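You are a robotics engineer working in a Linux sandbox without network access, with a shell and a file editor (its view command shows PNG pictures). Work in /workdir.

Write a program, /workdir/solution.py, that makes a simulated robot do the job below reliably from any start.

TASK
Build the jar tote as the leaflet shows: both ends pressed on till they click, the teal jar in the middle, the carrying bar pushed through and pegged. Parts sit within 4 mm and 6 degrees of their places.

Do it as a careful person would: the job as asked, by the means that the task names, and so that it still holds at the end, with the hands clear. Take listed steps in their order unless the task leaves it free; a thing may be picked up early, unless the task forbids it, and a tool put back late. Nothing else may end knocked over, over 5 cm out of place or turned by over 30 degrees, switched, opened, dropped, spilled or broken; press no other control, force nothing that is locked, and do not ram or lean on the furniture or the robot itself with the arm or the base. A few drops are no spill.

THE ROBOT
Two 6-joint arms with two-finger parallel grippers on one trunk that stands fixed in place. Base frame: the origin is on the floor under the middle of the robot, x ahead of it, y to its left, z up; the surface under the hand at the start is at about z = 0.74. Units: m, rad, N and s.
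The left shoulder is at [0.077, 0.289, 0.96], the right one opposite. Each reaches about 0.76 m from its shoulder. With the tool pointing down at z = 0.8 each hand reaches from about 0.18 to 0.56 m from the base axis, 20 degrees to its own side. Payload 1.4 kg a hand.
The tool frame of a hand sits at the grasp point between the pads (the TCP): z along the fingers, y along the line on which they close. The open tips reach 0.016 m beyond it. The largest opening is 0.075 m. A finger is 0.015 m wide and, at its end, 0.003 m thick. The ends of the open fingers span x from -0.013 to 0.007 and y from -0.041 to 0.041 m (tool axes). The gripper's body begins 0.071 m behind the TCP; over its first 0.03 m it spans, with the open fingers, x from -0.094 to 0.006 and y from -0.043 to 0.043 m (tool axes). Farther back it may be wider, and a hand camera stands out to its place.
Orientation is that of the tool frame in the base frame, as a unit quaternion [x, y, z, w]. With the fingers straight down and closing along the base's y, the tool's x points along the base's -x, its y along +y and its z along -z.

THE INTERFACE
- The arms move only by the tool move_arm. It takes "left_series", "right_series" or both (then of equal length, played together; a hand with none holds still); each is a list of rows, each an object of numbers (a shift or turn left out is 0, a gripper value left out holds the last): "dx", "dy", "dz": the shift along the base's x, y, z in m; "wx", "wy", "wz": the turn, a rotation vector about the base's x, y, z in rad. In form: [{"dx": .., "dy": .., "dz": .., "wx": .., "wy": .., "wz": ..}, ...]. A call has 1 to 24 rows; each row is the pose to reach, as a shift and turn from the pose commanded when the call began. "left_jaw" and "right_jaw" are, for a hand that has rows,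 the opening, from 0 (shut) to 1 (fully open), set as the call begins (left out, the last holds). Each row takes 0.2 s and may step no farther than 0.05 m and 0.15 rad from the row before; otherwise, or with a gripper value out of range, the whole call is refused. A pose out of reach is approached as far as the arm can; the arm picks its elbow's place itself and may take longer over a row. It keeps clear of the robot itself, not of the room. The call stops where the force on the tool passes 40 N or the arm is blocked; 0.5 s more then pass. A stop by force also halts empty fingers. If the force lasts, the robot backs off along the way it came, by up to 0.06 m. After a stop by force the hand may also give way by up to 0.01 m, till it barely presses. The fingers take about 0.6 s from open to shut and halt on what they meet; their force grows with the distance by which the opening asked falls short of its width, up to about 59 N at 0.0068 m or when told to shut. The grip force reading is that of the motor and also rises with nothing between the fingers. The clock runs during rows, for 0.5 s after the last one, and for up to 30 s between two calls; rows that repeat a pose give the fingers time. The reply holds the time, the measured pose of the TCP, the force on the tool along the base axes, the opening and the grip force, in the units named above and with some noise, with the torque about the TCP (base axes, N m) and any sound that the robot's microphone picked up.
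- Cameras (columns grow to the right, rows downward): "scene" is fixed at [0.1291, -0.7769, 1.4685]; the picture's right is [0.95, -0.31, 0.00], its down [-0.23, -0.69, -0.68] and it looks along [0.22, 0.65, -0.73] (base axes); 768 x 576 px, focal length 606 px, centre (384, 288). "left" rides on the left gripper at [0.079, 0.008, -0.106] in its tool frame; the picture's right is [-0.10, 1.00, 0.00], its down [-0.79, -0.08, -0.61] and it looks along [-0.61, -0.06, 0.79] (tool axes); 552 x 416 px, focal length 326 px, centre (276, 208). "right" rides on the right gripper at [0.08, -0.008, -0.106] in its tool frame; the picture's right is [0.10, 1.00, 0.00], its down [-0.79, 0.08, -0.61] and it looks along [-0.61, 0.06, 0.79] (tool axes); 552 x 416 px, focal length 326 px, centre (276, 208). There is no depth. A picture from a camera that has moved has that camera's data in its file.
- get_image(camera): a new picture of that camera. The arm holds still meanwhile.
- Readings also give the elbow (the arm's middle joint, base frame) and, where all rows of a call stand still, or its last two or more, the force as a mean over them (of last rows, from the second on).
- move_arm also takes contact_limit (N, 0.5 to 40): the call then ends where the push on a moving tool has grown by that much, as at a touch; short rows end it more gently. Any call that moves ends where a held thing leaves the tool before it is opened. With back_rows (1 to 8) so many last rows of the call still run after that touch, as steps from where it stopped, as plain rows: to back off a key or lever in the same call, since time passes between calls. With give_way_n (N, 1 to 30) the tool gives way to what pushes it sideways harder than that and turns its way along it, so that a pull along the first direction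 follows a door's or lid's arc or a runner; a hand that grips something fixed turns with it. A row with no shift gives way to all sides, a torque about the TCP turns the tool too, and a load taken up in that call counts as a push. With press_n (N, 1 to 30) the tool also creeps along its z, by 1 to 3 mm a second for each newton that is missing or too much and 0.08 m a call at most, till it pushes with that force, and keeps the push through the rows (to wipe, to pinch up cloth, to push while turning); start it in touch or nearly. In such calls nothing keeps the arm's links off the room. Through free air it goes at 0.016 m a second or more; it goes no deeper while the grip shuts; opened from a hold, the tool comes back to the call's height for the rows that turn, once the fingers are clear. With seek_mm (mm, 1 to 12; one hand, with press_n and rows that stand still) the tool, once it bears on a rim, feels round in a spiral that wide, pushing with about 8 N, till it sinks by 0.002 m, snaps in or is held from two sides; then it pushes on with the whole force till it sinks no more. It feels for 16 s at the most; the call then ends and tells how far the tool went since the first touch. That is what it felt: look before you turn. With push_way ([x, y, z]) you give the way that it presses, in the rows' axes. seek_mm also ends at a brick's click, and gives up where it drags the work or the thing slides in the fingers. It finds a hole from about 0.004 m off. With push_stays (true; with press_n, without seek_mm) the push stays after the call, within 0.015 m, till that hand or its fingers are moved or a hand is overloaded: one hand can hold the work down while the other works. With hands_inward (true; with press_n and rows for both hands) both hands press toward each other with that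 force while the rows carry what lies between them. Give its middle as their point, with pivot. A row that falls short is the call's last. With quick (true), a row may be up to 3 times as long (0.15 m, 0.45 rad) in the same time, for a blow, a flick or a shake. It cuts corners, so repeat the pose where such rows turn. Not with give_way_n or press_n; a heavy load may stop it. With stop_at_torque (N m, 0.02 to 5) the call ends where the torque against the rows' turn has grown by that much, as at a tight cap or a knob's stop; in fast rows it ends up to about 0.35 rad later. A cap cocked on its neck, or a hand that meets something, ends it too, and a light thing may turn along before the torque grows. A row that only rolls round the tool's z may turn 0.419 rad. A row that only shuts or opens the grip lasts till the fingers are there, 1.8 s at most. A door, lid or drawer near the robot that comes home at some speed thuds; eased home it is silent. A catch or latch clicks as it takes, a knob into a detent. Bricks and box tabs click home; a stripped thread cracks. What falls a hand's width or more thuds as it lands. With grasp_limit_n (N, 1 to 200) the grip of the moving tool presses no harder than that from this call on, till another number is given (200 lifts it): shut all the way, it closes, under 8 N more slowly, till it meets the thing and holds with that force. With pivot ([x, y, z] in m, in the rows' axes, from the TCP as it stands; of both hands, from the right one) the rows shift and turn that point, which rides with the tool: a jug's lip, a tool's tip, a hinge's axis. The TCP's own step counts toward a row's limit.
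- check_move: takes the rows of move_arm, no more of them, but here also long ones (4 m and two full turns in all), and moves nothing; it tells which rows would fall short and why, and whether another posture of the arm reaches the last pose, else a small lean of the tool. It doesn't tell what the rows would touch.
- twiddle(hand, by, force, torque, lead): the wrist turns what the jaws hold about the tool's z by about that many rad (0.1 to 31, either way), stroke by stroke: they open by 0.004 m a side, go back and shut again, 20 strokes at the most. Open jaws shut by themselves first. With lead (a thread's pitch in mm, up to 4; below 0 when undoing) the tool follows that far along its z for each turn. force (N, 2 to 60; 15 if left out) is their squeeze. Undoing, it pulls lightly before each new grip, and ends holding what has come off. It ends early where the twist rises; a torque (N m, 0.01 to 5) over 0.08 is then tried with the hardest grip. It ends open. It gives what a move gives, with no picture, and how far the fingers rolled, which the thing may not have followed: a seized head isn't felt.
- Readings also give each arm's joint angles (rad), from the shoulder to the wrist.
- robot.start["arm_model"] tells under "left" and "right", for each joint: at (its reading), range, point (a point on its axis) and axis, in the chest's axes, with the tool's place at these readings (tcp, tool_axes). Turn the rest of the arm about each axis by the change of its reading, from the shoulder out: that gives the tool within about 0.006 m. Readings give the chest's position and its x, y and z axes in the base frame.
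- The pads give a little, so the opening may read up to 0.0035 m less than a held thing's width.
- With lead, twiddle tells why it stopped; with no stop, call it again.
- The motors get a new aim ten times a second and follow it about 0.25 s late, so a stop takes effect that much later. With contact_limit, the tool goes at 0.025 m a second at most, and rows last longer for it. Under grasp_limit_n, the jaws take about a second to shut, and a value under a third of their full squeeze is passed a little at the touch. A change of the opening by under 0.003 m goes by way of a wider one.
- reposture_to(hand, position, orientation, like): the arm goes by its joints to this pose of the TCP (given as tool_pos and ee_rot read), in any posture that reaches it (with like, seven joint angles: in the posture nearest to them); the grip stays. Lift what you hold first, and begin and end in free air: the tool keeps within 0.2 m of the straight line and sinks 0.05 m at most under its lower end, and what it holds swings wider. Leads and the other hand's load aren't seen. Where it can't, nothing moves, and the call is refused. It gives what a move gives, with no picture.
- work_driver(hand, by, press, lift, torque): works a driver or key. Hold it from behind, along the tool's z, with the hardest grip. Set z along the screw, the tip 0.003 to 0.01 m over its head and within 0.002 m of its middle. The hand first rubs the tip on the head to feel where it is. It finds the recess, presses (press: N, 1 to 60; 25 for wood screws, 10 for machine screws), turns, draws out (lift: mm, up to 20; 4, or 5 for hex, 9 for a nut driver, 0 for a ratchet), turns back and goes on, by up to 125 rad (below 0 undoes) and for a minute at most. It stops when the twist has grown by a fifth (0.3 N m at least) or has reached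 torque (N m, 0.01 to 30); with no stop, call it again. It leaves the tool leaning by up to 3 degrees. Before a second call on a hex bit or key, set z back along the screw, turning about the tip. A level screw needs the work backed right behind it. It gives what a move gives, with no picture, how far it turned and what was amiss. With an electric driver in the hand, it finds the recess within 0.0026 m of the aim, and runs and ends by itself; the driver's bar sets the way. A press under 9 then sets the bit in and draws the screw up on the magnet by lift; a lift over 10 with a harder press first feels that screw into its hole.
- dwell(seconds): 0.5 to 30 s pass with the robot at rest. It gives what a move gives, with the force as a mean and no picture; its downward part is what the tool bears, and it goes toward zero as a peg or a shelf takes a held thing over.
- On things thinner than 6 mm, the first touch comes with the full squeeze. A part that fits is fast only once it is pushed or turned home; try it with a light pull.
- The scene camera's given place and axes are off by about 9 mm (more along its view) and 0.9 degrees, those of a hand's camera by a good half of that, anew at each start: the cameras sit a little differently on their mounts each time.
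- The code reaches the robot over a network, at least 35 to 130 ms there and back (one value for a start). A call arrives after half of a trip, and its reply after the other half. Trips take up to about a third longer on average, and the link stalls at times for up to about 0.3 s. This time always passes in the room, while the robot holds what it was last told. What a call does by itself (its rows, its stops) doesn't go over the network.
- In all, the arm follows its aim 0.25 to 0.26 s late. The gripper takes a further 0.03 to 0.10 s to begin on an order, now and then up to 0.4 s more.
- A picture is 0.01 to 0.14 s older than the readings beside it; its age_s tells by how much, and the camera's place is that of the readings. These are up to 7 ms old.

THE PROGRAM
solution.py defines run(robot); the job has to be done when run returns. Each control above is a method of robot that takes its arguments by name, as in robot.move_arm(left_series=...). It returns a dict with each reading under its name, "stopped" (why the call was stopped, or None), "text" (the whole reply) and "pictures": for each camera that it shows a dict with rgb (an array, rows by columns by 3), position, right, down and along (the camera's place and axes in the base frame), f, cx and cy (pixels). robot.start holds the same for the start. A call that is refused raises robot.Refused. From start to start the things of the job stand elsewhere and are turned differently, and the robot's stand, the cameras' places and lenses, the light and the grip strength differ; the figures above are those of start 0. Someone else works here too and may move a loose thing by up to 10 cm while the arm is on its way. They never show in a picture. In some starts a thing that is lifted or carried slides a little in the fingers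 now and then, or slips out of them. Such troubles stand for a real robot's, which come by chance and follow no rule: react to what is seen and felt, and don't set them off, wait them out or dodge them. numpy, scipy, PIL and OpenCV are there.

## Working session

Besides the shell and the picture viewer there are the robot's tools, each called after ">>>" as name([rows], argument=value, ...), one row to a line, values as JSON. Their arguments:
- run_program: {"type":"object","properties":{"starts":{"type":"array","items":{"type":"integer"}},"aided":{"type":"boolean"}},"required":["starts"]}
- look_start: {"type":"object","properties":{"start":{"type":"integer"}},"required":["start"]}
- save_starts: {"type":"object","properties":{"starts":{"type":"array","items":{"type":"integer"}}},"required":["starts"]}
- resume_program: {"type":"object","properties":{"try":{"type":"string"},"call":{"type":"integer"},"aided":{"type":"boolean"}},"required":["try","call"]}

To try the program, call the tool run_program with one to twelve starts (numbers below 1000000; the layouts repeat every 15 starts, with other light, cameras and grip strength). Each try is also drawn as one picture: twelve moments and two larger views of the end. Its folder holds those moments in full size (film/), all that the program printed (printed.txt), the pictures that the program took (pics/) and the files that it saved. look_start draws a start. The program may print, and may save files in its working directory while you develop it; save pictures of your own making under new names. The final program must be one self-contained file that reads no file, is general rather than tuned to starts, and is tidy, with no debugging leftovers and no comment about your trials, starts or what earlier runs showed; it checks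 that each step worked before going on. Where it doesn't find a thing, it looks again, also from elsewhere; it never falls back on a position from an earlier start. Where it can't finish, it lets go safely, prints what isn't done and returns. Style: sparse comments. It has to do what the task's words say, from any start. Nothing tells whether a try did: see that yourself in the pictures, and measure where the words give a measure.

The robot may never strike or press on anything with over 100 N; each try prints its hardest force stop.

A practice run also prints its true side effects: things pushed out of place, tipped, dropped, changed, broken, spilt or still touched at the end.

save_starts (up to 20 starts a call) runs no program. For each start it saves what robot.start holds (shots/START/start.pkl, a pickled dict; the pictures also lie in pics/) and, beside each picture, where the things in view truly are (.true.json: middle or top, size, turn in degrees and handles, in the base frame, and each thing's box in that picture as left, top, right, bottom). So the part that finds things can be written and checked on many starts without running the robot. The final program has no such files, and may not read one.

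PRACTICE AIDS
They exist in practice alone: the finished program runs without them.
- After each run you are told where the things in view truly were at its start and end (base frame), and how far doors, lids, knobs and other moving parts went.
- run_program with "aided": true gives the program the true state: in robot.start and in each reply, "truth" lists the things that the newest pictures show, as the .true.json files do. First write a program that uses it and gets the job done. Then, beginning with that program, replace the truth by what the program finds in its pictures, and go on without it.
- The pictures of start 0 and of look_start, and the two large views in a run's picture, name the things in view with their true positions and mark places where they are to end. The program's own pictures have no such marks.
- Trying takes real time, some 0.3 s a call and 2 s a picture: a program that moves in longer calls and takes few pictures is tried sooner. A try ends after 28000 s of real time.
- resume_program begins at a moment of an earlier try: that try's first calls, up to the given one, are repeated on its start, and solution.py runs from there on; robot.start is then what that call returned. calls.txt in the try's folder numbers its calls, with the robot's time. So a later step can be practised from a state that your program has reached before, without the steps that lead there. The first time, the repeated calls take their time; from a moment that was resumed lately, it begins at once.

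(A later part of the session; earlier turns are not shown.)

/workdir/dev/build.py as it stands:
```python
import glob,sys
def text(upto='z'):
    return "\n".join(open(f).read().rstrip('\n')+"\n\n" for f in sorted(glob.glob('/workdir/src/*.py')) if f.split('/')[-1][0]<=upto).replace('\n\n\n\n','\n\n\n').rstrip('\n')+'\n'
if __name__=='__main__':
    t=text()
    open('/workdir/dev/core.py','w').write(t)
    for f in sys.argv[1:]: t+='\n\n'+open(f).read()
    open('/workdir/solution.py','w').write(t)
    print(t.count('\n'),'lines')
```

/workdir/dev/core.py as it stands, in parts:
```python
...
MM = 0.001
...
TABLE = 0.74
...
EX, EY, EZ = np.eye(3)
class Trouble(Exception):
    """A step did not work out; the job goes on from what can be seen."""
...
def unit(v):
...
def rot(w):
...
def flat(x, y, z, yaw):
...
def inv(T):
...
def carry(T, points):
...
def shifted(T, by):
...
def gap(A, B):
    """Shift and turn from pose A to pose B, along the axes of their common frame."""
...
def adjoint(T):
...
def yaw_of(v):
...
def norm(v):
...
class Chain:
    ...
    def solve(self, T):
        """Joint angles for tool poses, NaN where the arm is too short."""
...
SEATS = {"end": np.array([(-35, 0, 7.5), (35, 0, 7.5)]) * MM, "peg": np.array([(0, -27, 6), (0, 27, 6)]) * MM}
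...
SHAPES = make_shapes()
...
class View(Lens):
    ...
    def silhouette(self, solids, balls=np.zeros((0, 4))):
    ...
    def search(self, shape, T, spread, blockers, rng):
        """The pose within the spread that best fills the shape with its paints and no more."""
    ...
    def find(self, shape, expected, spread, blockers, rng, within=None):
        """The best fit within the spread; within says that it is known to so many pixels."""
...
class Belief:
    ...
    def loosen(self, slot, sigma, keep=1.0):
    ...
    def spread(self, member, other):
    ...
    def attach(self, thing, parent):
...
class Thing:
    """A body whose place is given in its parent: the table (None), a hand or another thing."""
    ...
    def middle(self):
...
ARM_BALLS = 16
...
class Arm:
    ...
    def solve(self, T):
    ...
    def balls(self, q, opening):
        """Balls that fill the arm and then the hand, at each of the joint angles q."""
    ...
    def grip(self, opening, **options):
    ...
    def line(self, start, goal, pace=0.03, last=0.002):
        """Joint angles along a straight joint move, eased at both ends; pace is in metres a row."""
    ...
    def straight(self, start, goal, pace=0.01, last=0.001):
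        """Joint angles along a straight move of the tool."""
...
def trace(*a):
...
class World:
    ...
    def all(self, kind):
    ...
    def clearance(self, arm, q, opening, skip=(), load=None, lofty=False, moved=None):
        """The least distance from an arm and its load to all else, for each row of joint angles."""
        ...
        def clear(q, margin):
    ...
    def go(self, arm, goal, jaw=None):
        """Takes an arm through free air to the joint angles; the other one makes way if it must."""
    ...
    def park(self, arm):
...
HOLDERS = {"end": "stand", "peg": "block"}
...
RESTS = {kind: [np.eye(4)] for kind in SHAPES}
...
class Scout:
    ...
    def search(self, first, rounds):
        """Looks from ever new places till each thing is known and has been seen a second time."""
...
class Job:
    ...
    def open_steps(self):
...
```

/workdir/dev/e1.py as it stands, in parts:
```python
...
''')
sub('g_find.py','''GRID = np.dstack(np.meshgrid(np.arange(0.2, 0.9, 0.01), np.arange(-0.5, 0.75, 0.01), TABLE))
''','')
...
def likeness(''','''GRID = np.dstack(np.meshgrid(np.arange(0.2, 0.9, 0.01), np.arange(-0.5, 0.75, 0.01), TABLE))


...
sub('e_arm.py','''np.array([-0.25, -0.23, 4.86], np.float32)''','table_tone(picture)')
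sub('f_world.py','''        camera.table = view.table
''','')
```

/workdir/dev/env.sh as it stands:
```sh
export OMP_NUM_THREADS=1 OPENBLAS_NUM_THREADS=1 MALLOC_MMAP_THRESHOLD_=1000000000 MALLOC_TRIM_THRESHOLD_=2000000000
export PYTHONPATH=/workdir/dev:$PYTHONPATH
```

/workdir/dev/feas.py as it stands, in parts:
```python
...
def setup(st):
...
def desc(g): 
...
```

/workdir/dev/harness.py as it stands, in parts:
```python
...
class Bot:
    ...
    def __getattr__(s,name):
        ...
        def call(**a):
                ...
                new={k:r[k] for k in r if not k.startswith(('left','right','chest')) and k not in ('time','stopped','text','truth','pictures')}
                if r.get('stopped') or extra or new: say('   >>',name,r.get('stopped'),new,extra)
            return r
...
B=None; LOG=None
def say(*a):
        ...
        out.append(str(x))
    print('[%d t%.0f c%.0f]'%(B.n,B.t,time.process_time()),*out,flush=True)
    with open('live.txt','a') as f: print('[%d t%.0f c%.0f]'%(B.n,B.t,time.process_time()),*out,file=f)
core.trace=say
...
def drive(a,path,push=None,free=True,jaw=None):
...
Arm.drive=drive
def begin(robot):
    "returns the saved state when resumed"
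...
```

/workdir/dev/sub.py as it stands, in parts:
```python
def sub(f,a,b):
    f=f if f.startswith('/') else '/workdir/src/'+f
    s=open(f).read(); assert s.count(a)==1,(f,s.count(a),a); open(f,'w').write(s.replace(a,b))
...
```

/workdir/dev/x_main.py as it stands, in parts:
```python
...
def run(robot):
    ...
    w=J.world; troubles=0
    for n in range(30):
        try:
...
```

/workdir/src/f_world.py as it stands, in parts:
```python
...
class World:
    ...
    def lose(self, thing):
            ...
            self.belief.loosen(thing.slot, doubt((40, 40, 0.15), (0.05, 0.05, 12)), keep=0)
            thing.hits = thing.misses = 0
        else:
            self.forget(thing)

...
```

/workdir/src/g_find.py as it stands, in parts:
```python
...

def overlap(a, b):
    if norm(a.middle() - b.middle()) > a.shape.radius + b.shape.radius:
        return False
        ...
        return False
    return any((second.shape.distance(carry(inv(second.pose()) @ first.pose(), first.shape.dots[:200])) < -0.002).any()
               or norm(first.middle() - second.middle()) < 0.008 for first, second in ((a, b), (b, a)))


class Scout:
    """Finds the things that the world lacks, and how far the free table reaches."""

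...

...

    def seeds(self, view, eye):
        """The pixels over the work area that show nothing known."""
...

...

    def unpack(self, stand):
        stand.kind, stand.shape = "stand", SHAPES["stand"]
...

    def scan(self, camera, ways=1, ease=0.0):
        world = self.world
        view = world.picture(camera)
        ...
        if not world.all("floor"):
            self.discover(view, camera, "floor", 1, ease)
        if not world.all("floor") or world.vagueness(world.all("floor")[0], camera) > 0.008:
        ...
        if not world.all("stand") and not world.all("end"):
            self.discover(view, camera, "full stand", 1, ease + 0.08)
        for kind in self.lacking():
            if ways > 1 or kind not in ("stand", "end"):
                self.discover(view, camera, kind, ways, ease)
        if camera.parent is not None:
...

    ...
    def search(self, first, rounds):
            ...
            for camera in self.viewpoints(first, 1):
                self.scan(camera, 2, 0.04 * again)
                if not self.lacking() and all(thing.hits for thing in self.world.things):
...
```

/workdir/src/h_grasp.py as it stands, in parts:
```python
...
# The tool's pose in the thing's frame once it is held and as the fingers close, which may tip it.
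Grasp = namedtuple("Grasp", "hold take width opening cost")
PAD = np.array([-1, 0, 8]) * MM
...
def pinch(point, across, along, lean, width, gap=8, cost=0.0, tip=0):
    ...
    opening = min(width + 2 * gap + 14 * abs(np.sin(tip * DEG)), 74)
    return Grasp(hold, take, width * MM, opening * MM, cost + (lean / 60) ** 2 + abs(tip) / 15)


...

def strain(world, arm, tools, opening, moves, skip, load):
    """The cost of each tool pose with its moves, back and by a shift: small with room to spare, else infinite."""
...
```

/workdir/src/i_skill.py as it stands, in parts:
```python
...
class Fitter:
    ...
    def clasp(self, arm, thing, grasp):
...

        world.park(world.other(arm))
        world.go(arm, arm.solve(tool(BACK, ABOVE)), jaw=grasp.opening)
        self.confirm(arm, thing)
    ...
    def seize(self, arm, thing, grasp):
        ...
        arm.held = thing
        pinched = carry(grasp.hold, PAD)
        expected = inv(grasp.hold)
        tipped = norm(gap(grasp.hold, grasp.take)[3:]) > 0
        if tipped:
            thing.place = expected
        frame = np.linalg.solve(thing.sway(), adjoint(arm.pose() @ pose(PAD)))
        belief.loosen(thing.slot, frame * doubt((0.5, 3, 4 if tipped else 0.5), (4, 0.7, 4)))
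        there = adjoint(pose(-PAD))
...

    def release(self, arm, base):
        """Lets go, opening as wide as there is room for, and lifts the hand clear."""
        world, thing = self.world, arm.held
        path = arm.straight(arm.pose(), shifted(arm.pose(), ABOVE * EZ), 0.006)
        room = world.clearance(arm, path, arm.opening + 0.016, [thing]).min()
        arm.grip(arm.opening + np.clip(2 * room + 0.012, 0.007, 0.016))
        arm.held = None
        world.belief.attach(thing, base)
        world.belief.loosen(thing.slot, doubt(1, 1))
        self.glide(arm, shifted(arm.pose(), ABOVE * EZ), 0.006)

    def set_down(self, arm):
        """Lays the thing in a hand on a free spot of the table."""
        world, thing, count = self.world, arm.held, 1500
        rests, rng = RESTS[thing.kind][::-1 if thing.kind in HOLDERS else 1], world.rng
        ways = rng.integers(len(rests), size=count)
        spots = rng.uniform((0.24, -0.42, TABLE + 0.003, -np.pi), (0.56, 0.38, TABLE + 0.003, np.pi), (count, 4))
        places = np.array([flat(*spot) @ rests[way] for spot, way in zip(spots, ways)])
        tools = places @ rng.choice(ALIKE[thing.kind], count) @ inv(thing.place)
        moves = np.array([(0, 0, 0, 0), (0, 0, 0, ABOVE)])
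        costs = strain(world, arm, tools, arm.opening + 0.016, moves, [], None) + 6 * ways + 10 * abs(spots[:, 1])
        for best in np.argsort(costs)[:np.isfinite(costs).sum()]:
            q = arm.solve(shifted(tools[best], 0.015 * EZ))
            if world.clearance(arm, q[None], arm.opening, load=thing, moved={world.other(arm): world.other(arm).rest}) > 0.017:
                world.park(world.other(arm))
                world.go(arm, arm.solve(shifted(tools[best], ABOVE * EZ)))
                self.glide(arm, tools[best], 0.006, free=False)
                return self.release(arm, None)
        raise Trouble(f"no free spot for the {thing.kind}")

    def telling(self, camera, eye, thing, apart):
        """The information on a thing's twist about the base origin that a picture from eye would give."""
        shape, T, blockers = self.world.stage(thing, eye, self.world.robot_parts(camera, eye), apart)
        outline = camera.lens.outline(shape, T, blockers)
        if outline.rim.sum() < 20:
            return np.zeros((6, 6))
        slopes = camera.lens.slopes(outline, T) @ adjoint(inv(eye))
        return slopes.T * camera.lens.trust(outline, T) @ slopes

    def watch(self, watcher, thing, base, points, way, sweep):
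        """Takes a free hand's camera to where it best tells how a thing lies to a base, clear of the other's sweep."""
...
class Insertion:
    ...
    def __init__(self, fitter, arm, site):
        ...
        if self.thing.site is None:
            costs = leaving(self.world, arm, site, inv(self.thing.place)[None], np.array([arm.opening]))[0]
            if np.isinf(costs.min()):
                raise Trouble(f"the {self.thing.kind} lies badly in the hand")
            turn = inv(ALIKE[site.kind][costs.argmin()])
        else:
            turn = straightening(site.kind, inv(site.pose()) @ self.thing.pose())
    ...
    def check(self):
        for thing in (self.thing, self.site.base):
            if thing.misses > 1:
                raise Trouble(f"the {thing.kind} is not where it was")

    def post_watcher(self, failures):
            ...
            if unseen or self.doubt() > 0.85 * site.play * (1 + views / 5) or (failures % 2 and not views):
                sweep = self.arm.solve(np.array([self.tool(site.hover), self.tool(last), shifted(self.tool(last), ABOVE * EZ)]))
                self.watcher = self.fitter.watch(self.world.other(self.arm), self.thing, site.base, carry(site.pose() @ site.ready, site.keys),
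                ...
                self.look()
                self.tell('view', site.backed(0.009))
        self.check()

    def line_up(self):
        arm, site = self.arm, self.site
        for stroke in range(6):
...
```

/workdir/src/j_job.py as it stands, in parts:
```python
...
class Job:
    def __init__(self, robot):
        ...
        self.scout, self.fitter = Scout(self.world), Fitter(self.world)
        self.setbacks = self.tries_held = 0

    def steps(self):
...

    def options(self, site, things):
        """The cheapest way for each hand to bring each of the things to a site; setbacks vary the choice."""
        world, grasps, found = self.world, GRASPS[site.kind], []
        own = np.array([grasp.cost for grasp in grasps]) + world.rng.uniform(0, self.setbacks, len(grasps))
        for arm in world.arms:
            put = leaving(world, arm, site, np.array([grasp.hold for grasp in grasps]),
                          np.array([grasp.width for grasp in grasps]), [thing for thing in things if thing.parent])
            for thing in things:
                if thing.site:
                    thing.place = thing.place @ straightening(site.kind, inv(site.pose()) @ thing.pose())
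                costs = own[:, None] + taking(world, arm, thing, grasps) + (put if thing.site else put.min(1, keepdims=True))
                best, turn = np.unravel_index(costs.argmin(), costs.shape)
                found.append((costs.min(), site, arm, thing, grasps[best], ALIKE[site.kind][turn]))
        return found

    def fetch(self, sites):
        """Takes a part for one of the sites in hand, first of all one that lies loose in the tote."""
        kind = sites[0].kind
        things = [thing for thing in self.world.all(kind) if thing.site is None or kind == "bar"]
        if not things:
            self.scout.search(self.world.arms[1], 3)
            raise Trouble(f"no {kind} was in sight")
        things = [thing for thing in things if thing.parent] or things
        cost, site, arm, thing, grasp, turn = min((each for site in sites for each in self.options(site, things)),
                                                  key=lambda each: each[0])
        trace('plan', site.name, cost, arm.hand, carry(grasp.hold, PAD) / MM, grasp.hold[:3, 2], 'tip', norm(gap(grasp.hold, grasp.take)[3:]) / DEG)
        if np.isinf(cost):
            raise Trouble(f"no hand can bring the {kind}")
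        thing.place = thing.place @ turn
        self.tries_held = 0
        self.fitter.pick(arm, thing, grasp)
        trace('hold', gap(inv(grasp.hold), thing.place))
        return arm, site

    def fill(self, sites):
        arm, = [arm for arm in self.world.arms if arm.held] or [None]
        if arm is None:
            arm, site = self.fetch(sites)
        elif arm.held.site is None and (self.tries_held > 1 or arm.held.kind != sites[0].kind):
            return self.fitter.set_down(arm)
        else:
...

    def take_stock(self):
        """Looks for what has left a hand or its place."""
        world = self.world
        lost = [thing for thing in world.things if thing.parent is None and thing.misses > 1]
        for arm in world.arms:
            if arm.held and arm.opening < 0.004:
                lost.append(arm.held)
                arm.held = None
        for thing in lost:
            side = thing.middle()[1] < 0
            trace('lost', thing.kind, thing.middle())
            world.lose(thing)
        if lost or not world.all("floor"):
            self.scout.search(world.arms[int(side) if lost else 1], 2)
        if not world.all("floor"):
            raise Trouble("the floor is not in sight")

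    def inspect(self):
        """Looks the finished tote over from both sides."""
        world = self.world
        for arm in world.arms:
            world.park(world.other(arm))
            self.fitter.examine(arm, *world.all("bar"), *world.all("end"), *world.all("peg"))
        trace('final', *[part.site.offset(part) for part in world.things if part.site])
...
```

```bash
cd /workdir/dev; . ./env.sh; cat > e2.py <<'E'
from sub import *
between('h_grasp.py','''def strain(world''',None,'''def way_out(tools):
    """The way by which open fingers leave a thing: up, unless one of them lies under it."""
    y, z = tools[..., :3, 1], tools[..., :3, 2]
    return unit(EZ - y * y[..., 2:] - z * abs(y[..., 2:]))


def strain(world, arm, poses, opening, skip, load=None, beside=None, ease=0.0):
    """The cost of each row of tool poses: small with room to spare, else infinite.

    The other arm is at rest or at the joint angles beside. The load holds points of the part at a row's last pose.
    """
    q = arm.solve(poses)
    room = arm.room(q).min(1)
    able = np.nonzero(room > 0.03 - 10 * ease)[0]
    costs, other = np.full(len(poses), np.inf), world.other(arm)
    for some in np.array_split(able, len(able) // 200 + 1):
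        if len(some):
            spare = world.clearance(arm, q[some].reshape(-1, 6), opening, skip,
                                    moved={other: other.rest if beside is None else beside})
            spare = spare.reshape(len(some), -1).min(1)
            if load is not None:
                links = arm.balls(q[some, -1], opening)[:, :ARM_BALLS]
                spare = np.minimum(spare, (norm(links[:, :, None, :3] - load) - links[..., 3:]).min((1, 2)) - 0.008)
            tight = 4 * (1 - np.minimum(spare / 0.01, 1)) ** 2 + 2 * (1 - np.minimum(room[some] / 0.25, 1)) ** 2
            costs[some] = np.where(spare > 0.0015 - ease, tight, np.inf)
    return costs


def moving(tools, *shifts):
    """Rows of poses: each tool pose under each of the shifts."""
    poses = np.repeat(tools[:, None], len(shifts), 1)
    for column, shift in enumerate(shifts):
        poses[:, column, :3, 3] += shift
    return poses


def strains(world, arm, frames, tools, openings, moves, skip, **options):
    """Costs by tool pose, given in a thing's frame, and by frame; moves gives the shifts for tool poses."""
    costs = np.zeros((len(tools), len(frames)))
    for opening in np.unique(openings):
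        some, back = np.unique(tools[openings == opening], axis=0, return_inverse=True)
        poses = (frames @ some[:, None]).reshape(-1, 4, 4)
        found = strain(world, arm, moving(poses, *moves(poses)), opening, skip, **options)
        costs[openings == opening] = found.reshape(len(some), -1)[back.ravel()]
    return costs


def taking(world, arm, thing, T, grasps, **options):
    def moves(tools):
        return -BACK * tools[:, :3, 2], ABOVE * EZ - BACK * tools[:, :3, 2], 0.045 * EZ, 0

    costs = strains(world, arm, T @ ALIKE[thing.kind], np.array([grasp.take for grasp in grasps]),
                    np.array([grasp.opening for grasp in grasps]), moves, [thing], **options)
    stands = ((T @ ALIKE[thing.kind])[:, 2, 2] > 0.99) & (thing.parent is None)
    return np.where(np.outer([grasp.tip != 0 for grasp in grasps], ~stands), np.inf, costs)


def leaving(world, arm, site, holds, widths, skip=(), ease=0.0):
    T, last = site.pose(), site.stages[-1][-1]
    shifts = np.linspace(last[:3, 3], site.hover[:3, 3], 4) @ T[:3, :3].T
    costs = strains(world, arm, T @ ALIKE[site.kind], holds, widths + 0.006,
                    lambda tools: (shifts[0] + ABOVE * way_out(tools), *shifts), skip,
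                    load=carry(T @ site.hover, SHAPES[site.kind].probes), ease=ease)
    tools = ALIKE[site.kind] @ holds[:, None]
    spots = (tools[..., :3, :3] @ PAD + tools[..., :3, 3])[..., 0]
    if site.kind == "bar":
        costs += 1.5 * (tools[..., 0, 0] < 0.5) + (site.span[1] - spots) / 0.05
    return np.where((spots > site.span[0] - 5 * ease) & (spots < site.span[1] + 5 * ease), costs, np.inf)


def placing(world, arm, site):
    """The costs of taking the thing in a hand to a site, for each turn that leaves it as it was."""
    return leaving(world, arm, site, inv(arm.held.place)[None], np.array([arm.opening]), [arm.held], 0.002)[0]


def passing(world, giver, thing, hold, width, sites):
    """How best to pass a thing to the other hand: the cost, the giver's joint angles, the grasp and its turn."""
    taker, rng, count = world.other(giver), world.rng, 400
    grasps = [grasp for grasp in GRASPS[thing.kind] if not grasp.tip]
    holds, widths = np.array([grasp.hold for grasp in grasps]), np.array([grasp.width for grasp in grasps])
    puts = np.min([leaving(world, taker, site, holds, widths, [thing]).min(1) for site in sites], 0)
    own = np.minimum(puts, 8) + [grasp.cost * (1 + np.isinf(put)) for grasp, put in zip(grasps, puts)]
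    grasps, own = [grasps[i] for i in np.argsort(own)[:40]], np.sort(own)[:40]
    middles = rng.uniform((0.27, -0.15, 0.96), (0.47, 0.15, 1.08), (count, 3))
    frames = np.array([pose(middle, rot(rng.normal(size=3) * 0.25) @ rot(EZ * rng.uniform(-np.pi, np.pi)))
                       @ pose(-thing.shape.middle) for middle in middles]) @ rng.choice(ALIKE[thing.kind], count)
    tools = frames @ hold
    costs = strain(world, giver, moving(tools, 0, -(BACK + ABOVE) * tools[:, :3, 2]), width + 0.016, [thing])
    found = [(np.inf, None, None, None)]
    for i in np.argsort(costs)[:min(np.isfinite(costs).sum(), 30)]:
        q = giver.solve(tools[i])
        total = costs[i] + own[:, None] + taking(world, taker, thing, frames[i], grasps, beside=q,
                                                 load=carry(frames[i], thing.shape.probes))
        best, turn = np.unravel_index(total.argmin(), total.shape)
        found.append((total.min(), q, grasps[best], ALIKE[thing.kind][turn]))
    return min(found, key=lambda each: each[0])
''')
sub('h_grasp.py','"hold take width opening cost")','"hold take width opening tip cost")')
sub('h_grasp.py','opening * MM, cost + (lean','opening * MM, tip, cost + (lean')
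sub('i_skill.py','''        world.park(world.other(arm))
        world.go(arm, arm.solve(tool(BACK, ABOVE))''','''        if world.other(arm).held is not thing:
            world.park(world.other(arm))
        world.go(arm, arm.solve(tool(BACK, ABOVE))''')
sub('i_skill.py','''        tipped = norm(gap(grasp.hold, grasp.take)[3:]) > 0
        if tipped:
''','''        if grasp.tip:
''')
sub('i_skill.py','4 if tipped else','4 if grasp.tip else')
sub('i_skill.py','''        pinched = carry(grasp.hold, PAD)
''','')
between('i_skill.py','''    def release(self''','''    def telling(''','''    def release(self, arm, base):
        """Lets go, opening as wide as there is room for, and takes the hand clear."""
        world, thing = self.world, arm.held
        path = arm.straight(arm.pose(), shifted(arm.pose(), ABOVE * way_out(arm.pose())), 0.006)
        room = world.clearance(arm, path, arm.opening + 0.016, [thing]).min()
        arm.grip(arm.opening + np.clip(2 * room + 0.012, 0.007, 0.016))
        arm.held = None
        world.belief.attach(thing, base)
        world.belief.loosen(thing.slot, doubt(1, 1))
        self.glide(arm, shifted(arm.pose(), ABOVE * way_out(arm.pose())), 0.006)

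    def hand_over(self, giver, sites):
        world, thing, taker = self.world, giver.held, self.world.other(giver)
        cost, q, grasp, turn = passing(world, giver, thing, inv(thing.place), giver.opening, sites)
        trace('pass', cost, grasp and carry(grasp.hold, PAD) / MM)
        if np.isinf(cost):
            return self.set_down(giver)
        world.park(taker)
        world.go(giver, q)
        world.look(giver.camera, thing)
        thing.place = thing.place @ turn
        self.clasp(taker, thing, grasp)
        giver.grip(giver.opening + 0.016)
        giver.held = None
        self.seize(taker, thing, grasp)
        self.glide(giver, giver.pose() @ pose(-(BACK + ABOVE) * EZ), 0.008)
        world.park(giver)
        world.look(taker.camera, thing)

    def set_down(self, arm):
        """Lays the thing in a hand on a free spot of the table."""
        world, thing, count = self.world, arm.held, 3000
        rests, rng = RESTS[thing.kind][::-1 if thing.kind in HOLDERS else 1], world.rng
        ways = rng.integers(len(rests), size=count)
        spots = rng.uniform((0.27, -0.42, TABLE + 0.003, -np.pi), (0.56, 0.38, TABLE + 0.003, np.pi), (count, 4))
        places = np.array([flat(*spot) @ rests[way] for spot, way in zip(spots, ways)])
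        tools = places @ rng.choice(ALIKE[thing.kind], count) @ inv(thing.place)
        costs = strain(world, arm, moving(tools, 0, ABOVE * EZ, ABOVE * way_out(tools)), arm.opening + 0.016, [])
        costs += 6 * ways + 10 * abs(spots[:, 1])
        for best in np.argsort(costs)[:np.isfinite(costs).sum()]:
            q, other = arm.solve(shifted(tools[best], 0.015 * EZ)), world.other(arm)
            if (carry(places[best], thing.shape.probes)[:, 0].min() > 0.24
                    and world.clearance(arm, q[None], arm.opening, load=thing, moved={other: other.rest}) > 0.017):
                world.park(other)
                world.go(arm, arm.solve(shifted(tools[best], ABOVE * EZ)))
                world.look(arm.camera, thing)
                self.glide(arm, tools[best], 0.006, free=False)
                return self.release(arm, None)
        raise Trouble(f"no free spot for the {thing.kind}")

''')
sub('i_skill.py','''            costs = leaving(self.world, arm, site, inv(self.thing.place)[None], np.array([arm.opening]))[0]
            if np.isinf(costs.min()):
                raise Trouble(f"the {self.thing.kind} lies badly in the hand")
            turn = inv(ALIKE[site.kind][costs.argmin()])
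''','''            turn = inv(ALIKE[site.kind][placing(self.world, arm, site).argmin()])
''')
sub('i_skill.py','''        for thing in (self.thing, self.site.base):
            if thing.misses > 1:
''','''        for thing in (self.thing, self.site.base, self.floor):
            if thing.misses > 1:
''')
sub('i_skill.py','''                self.tell('view', site.backed(0.009))
        self.check()
''','''                self.tell('view', site.backed(0.009))
        self.check()
        if not self.seen >= {self.thing, site.base}:
            raise Trouble(f"the {site.name} cannot be seen going in")
''')
sub('i_skill.py','''shifted(self.tool(last), ABOVE * EZ)]))''','''
                                                 shifted(self.tool(last), ABOVE * way_out(self.tool(last)))]))''')
between('j_job.py','''    def options(self''','''    def take_stock''','''    def options(self, site, things):
        """The cheapest way for each hand to bring each of the things to a site; setbacks vary the choice."""
        world, grasps, found = self.world, GRASPS[site.kind], []
        own = np.array([grasp.cost for grasp in grasps]) + world.rng.uniform(0, self.setbacks, len(grasps))
        for arm in world.arms:
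            put = leaving(world, arm, site, np.array([grasp.hold for grasp in grasps]),
                          np.array([grasp.width for grasp in grasps]), [thing for thing in things if thing.parent])
            for thing in things:
                if thing.site:
                    thing.place = thing.place @ straightening(site.kind, inv(site.pose()) @ thing.pose())
                costs = own[:, None] + taking(world, arm, thing, thing.pose(), grasps)
                costs += put if thing.site else put.min(1, keepdims=True)
                best, turn = np.unravel_index(costs.argmin(), costs.shape)
                found.append((costs.min(), arm, thing, grasps[best], ALIKE[site.kind][turn]))
        return found

    def detours(self, sites, things):
        """Ways to take one of the things so that it can then be passed to the other hand, or else laid down."""
        world, grasps, found = self.world, GRASPS[sites[0].kind], []
        for arm, thing in itertools.product(world.arms, things):
            costs = taking(world, arm, thing, thing.pose(), grasps) + world.rng.uniform(0, 1, (len(grasps), 1))
            for best in np.argsort(costs.min(1))[:min(np.isfinite(costs.min(1)).sum(), 8)]:
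                grasp = grasps[best]
                cost = costs[best].min() + min(passing(world, arm, thing, grasp.hold, grasp.width, sites)[0], 30)
                found.append((cost + grasp.cost / 2, arm, thing, grasp, ALIKE[thing.kind][costs[best].argmin()]))
        return found

    def astray(self, thing):
        """Whether a part lies askew, or in the tote."""
        floor, = self.world.all("floor")
        level = abs(thing.pose()[2, :3]).max() > 0.998 and carry(thing.pose(), thing.shape.corners)[:, 2].min() < TABLE + 0.01
        inside = (abs(carry(inv(floor.pose()) @ thing.pose(), thing.shape.probes)[:, :2]) < (0.13, 0.055)).all(1).any()
        return inside or not level

    def fetch(self, sites):
        """Takes a part for one of the sites in hand, first of all one that is astray."""
        kind = sites[0].kind
        things = [thing for thing in self.world.all(kind) if thing.site is None or kind == "bar"]
        if not things:
            self.scout.search(self.world.arms[1], 3)
            raise Trouble(f"no {kind} was in sight")
        things = list(filter(self.astray, things)) or things
        plans = [plan for site in sites for plan in self.options(site, things)]
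        if min(plan[0] for plan in plans) > 9 and not things[0].site:
            plans += self.detours(sites, things)
        cost, arm, thing, grasp, turn = min(plans, key=lambda plan: plan[0])
        trace('plan', sites[0].name, cost, arm.hand, carry(grasp.hold, PAD) / MM, grasp.hold[:3, 2], 'tip', grasp.tip)
        if np.isinf(cost):
            raise Trouble(f"no hand can take the {kind}")
        thing.place = thing.place @ turn
        self.tries_held = 0
        self.fitter.pick(arm, thing, grasp)
        trace('hold', gap(inv(grasp.hold), thing.place))

    def fill(self, sites):
        arm, = [arm for arm in self.world.arms if arm.held] or [None]
        if arm is None:
            return self.fetch(sites)
        loose = arm.held.site is None
        self.tries_held += 1
        if loose and (self.tries_held > 3 or arm.held.kind != sites[0].kind):
            return self.fitter.set_down(arm)
        costs = [placing(self.world, arm, site).min() for site in sites]
        if loose and np.isinf(min(costs)):
            return self.fitter.hand_over(arm, sites)
        Insertion(self.fitter, arm, sites[np.argmin(costs)]).run()
        self.setbacks = 0

''')
E
python e2.py; python build.py; cat feas.py
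```

```text
2215 lines
from t2 import *
def setup(st):
    import os
    R=Replay(runs(st)); w=World(R); T=alltruth(st); c=f'/workdir/dev/cache/bounds{st}.json'
    if not os.path.exists(c):
        os.makedirs('/workdir/dev/cache',exist_ok=True); sc=Scout(w); log=R.log; pics=[i for i,l in enumerate(log) if l[0]=='get_image']
        for arm in w.arms: w.see_fingers(arm,View(R.start['pictures'][arm.hand],arm.camera.table))
        for k in (2,3,1,0,6,5,4,10,9,8,13,12,11):
            i=pics[k]
            for arm in w.arms:
                h=arm.hand; r=([R.start]+[l[2] for l in log[:i] if l[0]=='move_arm' and h+'_series' in l[1]])[-1]
                arm.opening=r[h+'_grip_width']; arm.note(pose(r[h+'_tool_pos'],Rotation.from_quat(r[h+'_ee_rot']).as_matrix()))
            R.i=i; sc.scan({'scene':w.scene,'left':w.arms[0].camera,'right':w.arms[1].camera}[log[i][1]['camera']])
        sc.bounds(); json.dump([w.wall,w.leaflet,[(t.kind,t.pose().tolist()) for t in w.things]],open(c,'w')); w=World(R)
    w.wall,w.leaflet,things=json.load(open(c))
    for k,P in things: w.add(k,np.array(P),doubt((1,1,.2),(0,0,.6)))
    for arm in w.arms: arm.read=arm.rest.copy(); arm.now=None; arm.opening=.02
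    return w
def desc(g): 
    return 'p%s w%.0f lean%.0f tip%.0f'%(np.round(carry(g.hold,PAD)/MM).astype(int).tolist(),g.width/MM,np.degrees(np.arccos(-g.hold[2,2]))*np.sign(g.hold[2,0]+1e-9),norm(gap(g.hold,g.take)[3:])/DEG)
if __name__=='__main__':
  for st in map(int,sys.argv[1:]):
    w=setup(st); J=Job.__new__(Job); J.world=w; J.setbacks=0; t0=time.process_time(); out=[]; f=w.all('floor')[0]
    while True:
        steps=J.open_steps()
        if not steps: break
        k=steps[0][0].kind; things=[t for t in w.all(k) if t.site is None or k=='bar']
        c,site,arm,th,g,turn=min((e for s in steps[0] for e in J.options(s,things)),key=lambda e:e[0])
        out.append('%s %.1f %s'%(k[:3],c,arm.hand[0])+(' '+desc(g) if c>4 or k=='bar' else ''))
        th.site=site; th.parent=f; th.place=site.goal.copy()
    print(st,'yaw %.0f'%np.degrees(yaw_of(f.place[:3,0])),f.place[:2,3].round(2),' | '.join(out),'cpu %.0f'%(time.process_time()-t0),flush=True)
```

```bash
cd /workdir/dev; . ./env.sh; cat > e3.py <<'E'
from sub import *
sub('g_find.py','''class Scout:''','''def leeway(kind, place, askew):
    """How far from a guess a thing may lie, one column a way."""
    ways = np.diag(doubt((35, 35, 20), 14) if askew else doubt((35, 35, 0.15), (0.05, 0.05, 14)))
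    if kind in ROUND:
        ways[3:] -= np.outer(place[:3, 2], place[:3, 2]) @ ways[3:]
    return ways


def lowest(shape, T):
    return carry(T, shape.corners)[:, 2].min()


class Scout:''')
between('g_find.py','''    def seeds(self''','''    def unpack''','''    def seeds(self, view, eye, known):
        """The pixels over the work area that show none of the known things."""
        u = np.dstack(np.meshgrid(*(np.arange(0, n, 4) for n in view.size))).reshape(-1, 2)
        rays = view.rays(u) @ eye[:3, :3].T
        spots = eye[:2, 3] + rays[:, :2] * (TABLE + 0.02 - eye[2, 3]) / np.minimum(rays[:, 2:], -1e-3)
        area = ((spots > WORK_AREA[0]) & (spots < WORK_AREA[1])).all(1).reshape(view.size[::-1] // 4)
        known = view.silhouette([(thing.shape, inv(eye) @ thing.pose(), 0) for thing in known])
        return cv2.resize(area.astype(np.uint8), tuple(view.size)) * (1 - view.covered) * (1 - known)

    def guesses(self, view, eye, kind, effort):
        """Where a thing may be: upright; with some effort also lying; with more also leaning on other things."""
        world, shape = self.world, SHAPES[kind]
        rests = RESTS[kind][:1 + effort]
        if effort > 1 and kind in GRASPS:
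            tilts = [pose(R=rot(world.rng.normal(size=3) * (0.15, 0.25, 0))) @ rest for rest in rests + 2 * rests[-1:]]
            rests = rests + [shifted(T, (world.rng.uniform(0, 0.025) - lowest(shape, T)) * EZ) for T in tilts]
        bare = self.seeds(view, eye, world.things)
        anywhere = self.seeds(view, eye, world.all(kind)) if effort > 1 else bare
        return [place for i, rest in enumerate(rests) for place in
                view.guesses(shape, rest, eye, anywhere if i > 2 else bare, world.rng)[:STOCK.get(kind, 1) + 3]]

    def candidates(self, view, camera, kind, effort):
        """Sightings of new things of a kind: each with its place, its leeway and the share of it that is in sight."""
        world, shape, eye = self.world, SHAPES[kind], camera.pose()
        parts, found, sway = world.robot_parts(camera, eye), [], world.belief.spread(None, camera)
        places = [(holder.pose() @ pose(seat), 0.3) for holder in world.all(HOLDERS.get(kind)) for seat in SEATS[kind]]
        for place, sunk in places + [(place, 0) for place in self.guesses(view, eye, kind, effort)]:
            trial, askew = Thing(kind, shape, place), effort and kind in GRASPS and not sunk
            if self.taken(trial, world.all(kind) if askew else world.things):
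                continue
            blockers, fits = world.stage(trial, eye, parts)[2], []
            for ways in [leeway(kind, place, False) * (0.05 if sunk else 1)] + [leeway(kind, place, True)] * askew:
                own = adjoint(inv(eye)) @ trial.sway() @ ways
                start = fits[0].pose if fits and fits[0].support > 0.7 else inv(eye) @ place
                fits.append(view.find(shape, start, own @ own.T + sway, blockers, world.rng, within=3 + 3 * len(fits)))
            fit = fits[-1] if fits[-1].support > fits[0].support - 0.03 else fits[0]
            if lowest(shape, eye @ fit.pose) > TABLE - 0.015 or not askew:
                found.append((fit, place, leeway(kind, place, askew), sunk + fit.count / view.whole(shape, fit.pose)))
        return sorted(found, key=lambda each: -each[0].support - 0.3 * each[0].colour - 0.1 * each[3])

    def taken(self, trial, things):
        return any(thing.shape.radius > 0.6 * trial.shape.radius and overlap(trial, thing) for thing in things)

    def discover(self, view, camera, kind, effort, ease):
        world = self.world
        for sighting, place, ways, share in self.candidates(view, camera, kind, effort):
            whole = sighting.support > 0.78 - ease and share > 0.75 - 2 * ease and sighting.count >= 15
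            part = sighting.support > 0.92 - ease and share > 0.55 and sighting.count > 50
            trial = Thing(kind, SHAPES[kind], camera.pose() @ sighting.pose)
            if (not (whole or part) or sighting.colour < 0.35 or len(world.all(kind)) == STOCK.get(kind)
                    or self.taken(trial, world.things)):
                continue
            for smaller in [thing for thing in world.things if overlap(trial, thing) and thing.parent is None]:
                world.forget(smaller)
            thing = world.add(kind, place, ways)
            world.accept(thing, camera, sighting)
            trace('found', kind, thing.middle(), thing.pose()[2, :3], '%.2f %.2f %d %.2f' % (*sighting[3:], share))
            if kind == "full stand":
                return self.unpack(thing)

''')
sub('g_find.py','def scan(self, camera, ways=1, ease=0.0):\n        world = self.world','def scan(self, camera, effort=0):\n        world, ease = self.world, 0.04 * min(max(effort - 1, 0), 1)')
sub('g_find.py','"floor", 1, ease)','"floor", 0, ease)')
sub('g_find.py','"full stand", 1, ease','"full stand", 0, ease')
sub('g_find.py','''if ways > 1 or kind not in ("stand", "end"):
                self.discover(view, camera, kind, ways, ease)''','''if effort or kind not in ("stand", "end"):
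                self.discover(view, camera, kind, effort, ease)''')
sub('g_find.py','self.scan(camera, 2, 0.04 * again)','self.scan(camera, 1 + again)')
sub('g_find.py','''def overlap(a, b):
''','''def overlap(a, b, depth=0.002):
''')
sub('g_find.py','< -0.002).any()','< -depth).any()')
sub('j_job.py','''and carry(thing.pose(), thing.shape.corners)[:, 2].min() < TABLE + 0.01''','and lowest(thing.shape, thing.pose()) < TABLE + 0.01')
between('j_job.py','''    def take_stock''','''    def inspect''','''    def take_stock(self):
        """Looks for what has left a hand or its place."""
        world = self.world
        lost = [thing for thing in world.things if thing.parent is None and thing.misses > 1]
        lost = lost or [thing for thing in world.things if thing.parent in world.things and thing.misses > 3]
        for arm in world.arms:
            if arm.held and arm.opening < 0.004:
                thing, arm.held = arm.held, None
                world.belief.attach(thing, thing.site and thing.site.base)
                world.belief.loosen(thing.slot, world.slack(thing))
                lost += [] if thing.site else [thing]
        for thing in lost:
            trace('lost', thing.kind, thing.middle())
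            self.nearest = world.arms[int(thing.middle()[1] < 0)]
            world.lose(thing)
        if lost or len(world.things) < self.known or not world.all("floor"):
            self.known = len(world.things) + len(lost)
            self.scout.search(self.nearest, 3)
        self.known = len(world.things)
        if not world.all("floor"):
            raise Trouble("the floor is not in sight")

''')
sub('j_job.py','''        self.setbacks = self.tries_held = 0
''','''        self.setbacks = self.tries_held = self.known = 0
        self.nearest = self.world.arms[1]
''')
sub('f_world.py','''            thing.hits = thing.misses = 0
''','''            thing.hits = 0
            for each in [thing] + self.riders(thing):
                each.misses = 0
''')
sub('/workdir/dev/harness.py','''    print('[%d t%.0f c%.0f]'%(B.n,B.t,time.process_time()),*out,flush=True)
''','''    if out[0] in ('TROUBLE','UNDONE','CRASH'): print(B.n,*[o[:90] if out[0]!='CRASH' else o for o in out],flush=True)
''')
sub('/workdir/dev/harness.py','''if r.get('stopped') or extra or new: say('   >>',name,r.get('stopped'),new,extra)''','''if r.get('stopped') or extra or new: say('   >>',r.get('stopped') or '',r.get('heard') or new,extra or '')''')
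sub('/workdir/dev/harness.py','''def begin(robot):''','''DROP=None
_go=World.go
def go(w,arm,goal,jaw=None):
    if arm.held and DROP and DROP(arm.held):
        way=w.route(arm,goal,arm.opening)
        if way is not None:
            path=np.concatenate([arm.line(a,b,last=0.008) for a,b in zip(way[:-1],way[1:])]); k=int(np.random.default_rng(B.n).integers(3,min(len(path),26)))
            arm.drive(path[:k]); say('DROP',arm.held.kind,k,len(path),arm.held.middle()); arm.grip(arm.opening+.012); arm.grip(0); raise Trouble('dev drop')
    return _go(w,arm,goal,jaw)
World.go=go
def truth_of(kind):
    key={'slat':'slat','end':'tote end','bar':'bar','jar':'jar','teal jar':'jar','peg':'turned'}.get(kind,kind)
    return [t for t in B.last.get('truth') or [] if key in t['name']]
def begin(robot):''')
E
python e3.py; python build.py; sed -i 's/c,site,arm,th,g,turn=min((e for s in steps\[0\] for e in J.options(s,things))/c,arm,th,g,turn,site=min((e+(s,) for s in steps[0] for e in J.options(s,things))/' feas.py; python feas.py 9 3
```

```text
2251 lines
9 yaw -125 [ 0.43 -0.08] end 0.7 l | end 0.6 l | sla 0.5 l | sla 1.8 r | sla 1.1 l | sla 5.1 r p[-30, 0, 14] w12 lean-40 tip15 | jar 1.7 r | tea 0.0 r | jar 0.4 r | bar inf l p[-120, 0, 2] w16 lean-45 tip0 | bar 0.5 r p[-75, 0, 2] w16 lean-15 tip0 | peg 1.8 r | peg 1.8 r cpu 10
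3 yaw -87 [ 0.45 -0.07] end 1.2 r | end 0.6 l | sla 0.5 r | sla 1.6 r | sla 1.4 l | sla 3.3 r | jar 1.7 r | tea 0.0 r | jar 0.5 r | bar 4.5 r p[-60, 0, 2] w16 lean-15 tip0 | bar 1.9 l p[-90, -3, 0] w16 lean90 tip0 | peg 2.0 r | peg 2.0 r cpu 8
```

```bash
cd /workdir/dev; . ./env.sh; cat > t_bar.py <<'E'
from feas import *
for st in map(int,sys.argv[1:]):
    w=setup(st); J=Job.__new__(Job); J.world=w; J.setbacks=0; f=w.all('floor')[0]
    while True:
        steps=J.open_steps(); k=steps[0][0].kind
        if k=='bar': break
        th=[t for t in w.all(k) if t.site is None][0]; site=steps[0][0]
        th.site=site; th.parent=f; th.place=site.goal.copy()
    bar,=w.all('bar'); G_=GRASPS['bar']; H=np.array([g.hold for g in G_]); W=np.array([g.width for g in G_])
    print(st,'bar',bar.middle().round(2),np.degrees(yaw_of(bar.pose()[:3,0])).round(),'floor',f.place[:2,3].round(2),np.degrees(yaw_of(f.place[:3,0])).round(),w.leaflet,w.wall)
    for arm in w.arms:
        tk=taking(w,arm,bar,bar.pose(),G_).min(1)
        for site in steps[0]:
            put=leaving(w,arm,site,H,W).min(1); o=np.argsort(put)[:4]
            print('  ',arm.hand,site.pose()[:2,3].round(2),'put',np.isfinite(put).sum(),'take',np.isfinite(tk).sum(),[(desc(G_[i]),round(put[i],1),round(tk[i],1)) for i in o if np.isfinite(put[i])])
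    t0=time.process_time(); p=J.detours(steps[0],[bar]); print('  detours',[(round(c,1),a.hand,desc(g)) for c,a,t,g,_ in sorted(p,key=lambda e:e[0])[:3]],time.process_time()-t0)
E
python t_bar.py 9 3 2>&1 | sed 's/np.float64//g'
```

```text
9 bar [ 0.46 -0.25  0.75] -1.0 floor [ 0.43 -0.08] -125.0 [0.6850000000000004, -0.06999999999999962] 0.4300000000000008
   left [0.49 0.02] put 1 take 0 [('p[30, -3, 0] w16 lean90 tip0', (0.6), (inf))]
   left [ 0.36 -0.17] put 0 take 0 []
   right [0.49 0.02] put 0 take 33 []
   right [ 0.36 -0.17] put 16 take 33 [('p[-30, 0, 2] w16 lean-45 tip0', (1.7), (inf)), ('p[-30, 0, 2] w16 lean-30 tip0', (1.7), (inf)), ('p[-45, 0, 2] w16 lean-30 tip0', (2.0), (inf)), ('p[-45, 0, 2] w16 lean-15 tip0', (2.0), (inf))]
  detours [((3.8), 'right', 'p[15, 0, 2] w16 lean0 tip0'), ((4.1), 'right', 'p[30, 0, 2] w16 lean0 tip0'), ((4.2), 'right', 'p[60, 0, 2] w16 lean0 tip0')] 1.1544988510000003
3 bar [ 0.42 -0.24  0.75] 1.0 floor [ 0.45 -0.07] -87.0 [0.6450000000000004, -0.22999999999999976] 0.44000000000000083
   left [0.45 0.05] put 14 take 0 [('p[45, 0, 2] w16 lean15 tip0', (1.1), (inf)), ('p[30, 0, 2] w16 lean15 tip0', (1.2), (inf)), ('p[-30, 0, 2] w16 lean-45 tip0', (1.7), (inf)), ('p[-30, 0, 2] w16 lean-30 tip0', (1.7), (inf))]
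   left [ 0.46 -0.18] put 0 take 0 []
   right [0.45 0.05] put 2 take 17 [('p[60, -3, 0] w16 lean90 tip0', (1.7), (inf)), ('p[-60, -3, 0] w16 lean90 tip0', (2.6), (inf))]
   right [ 0.46 -0.18] put 23 take 17 [('p[30, 0, 2] w16 lean0 tip0', (0.2), (inf)), ('p[45, 0, 2] w16 lean0 tip0', (0.5), (inf)), ('p[30, 0, 2] w16 lean15 tip0', (0.7), (inf)), ('p[30, 0, 2] w16 lean-15 tip0', (0.8), (inf))]
  detours [((3.7), 'right', 'p[-120, 0, 2] w16 lean0 tip0'), ((4.1), 'right', 'p[-120, 0, 2] w16 lean-15 tip0'), ((4.4), 'right', 'p[-105, 0, 2] w16 lean-15 tip0')] 1.620560915
```

```bash
cd /workdir/dev; . ./env.sh; sed -i 's/for n in range(30)/for n in range(60)/; s/^LIMIT=5/LIMIT=6/' x_main.py; python build.py; cp x_main.py ../solution.py; python -c "import harness"; python -m pyflakes core.py 2>&1 | head; rm -rf ../runs/0[01]*/pics ../runs/02[012]*/pics
```

```text
2251 lines
python3.13: No module named pyflakes
```

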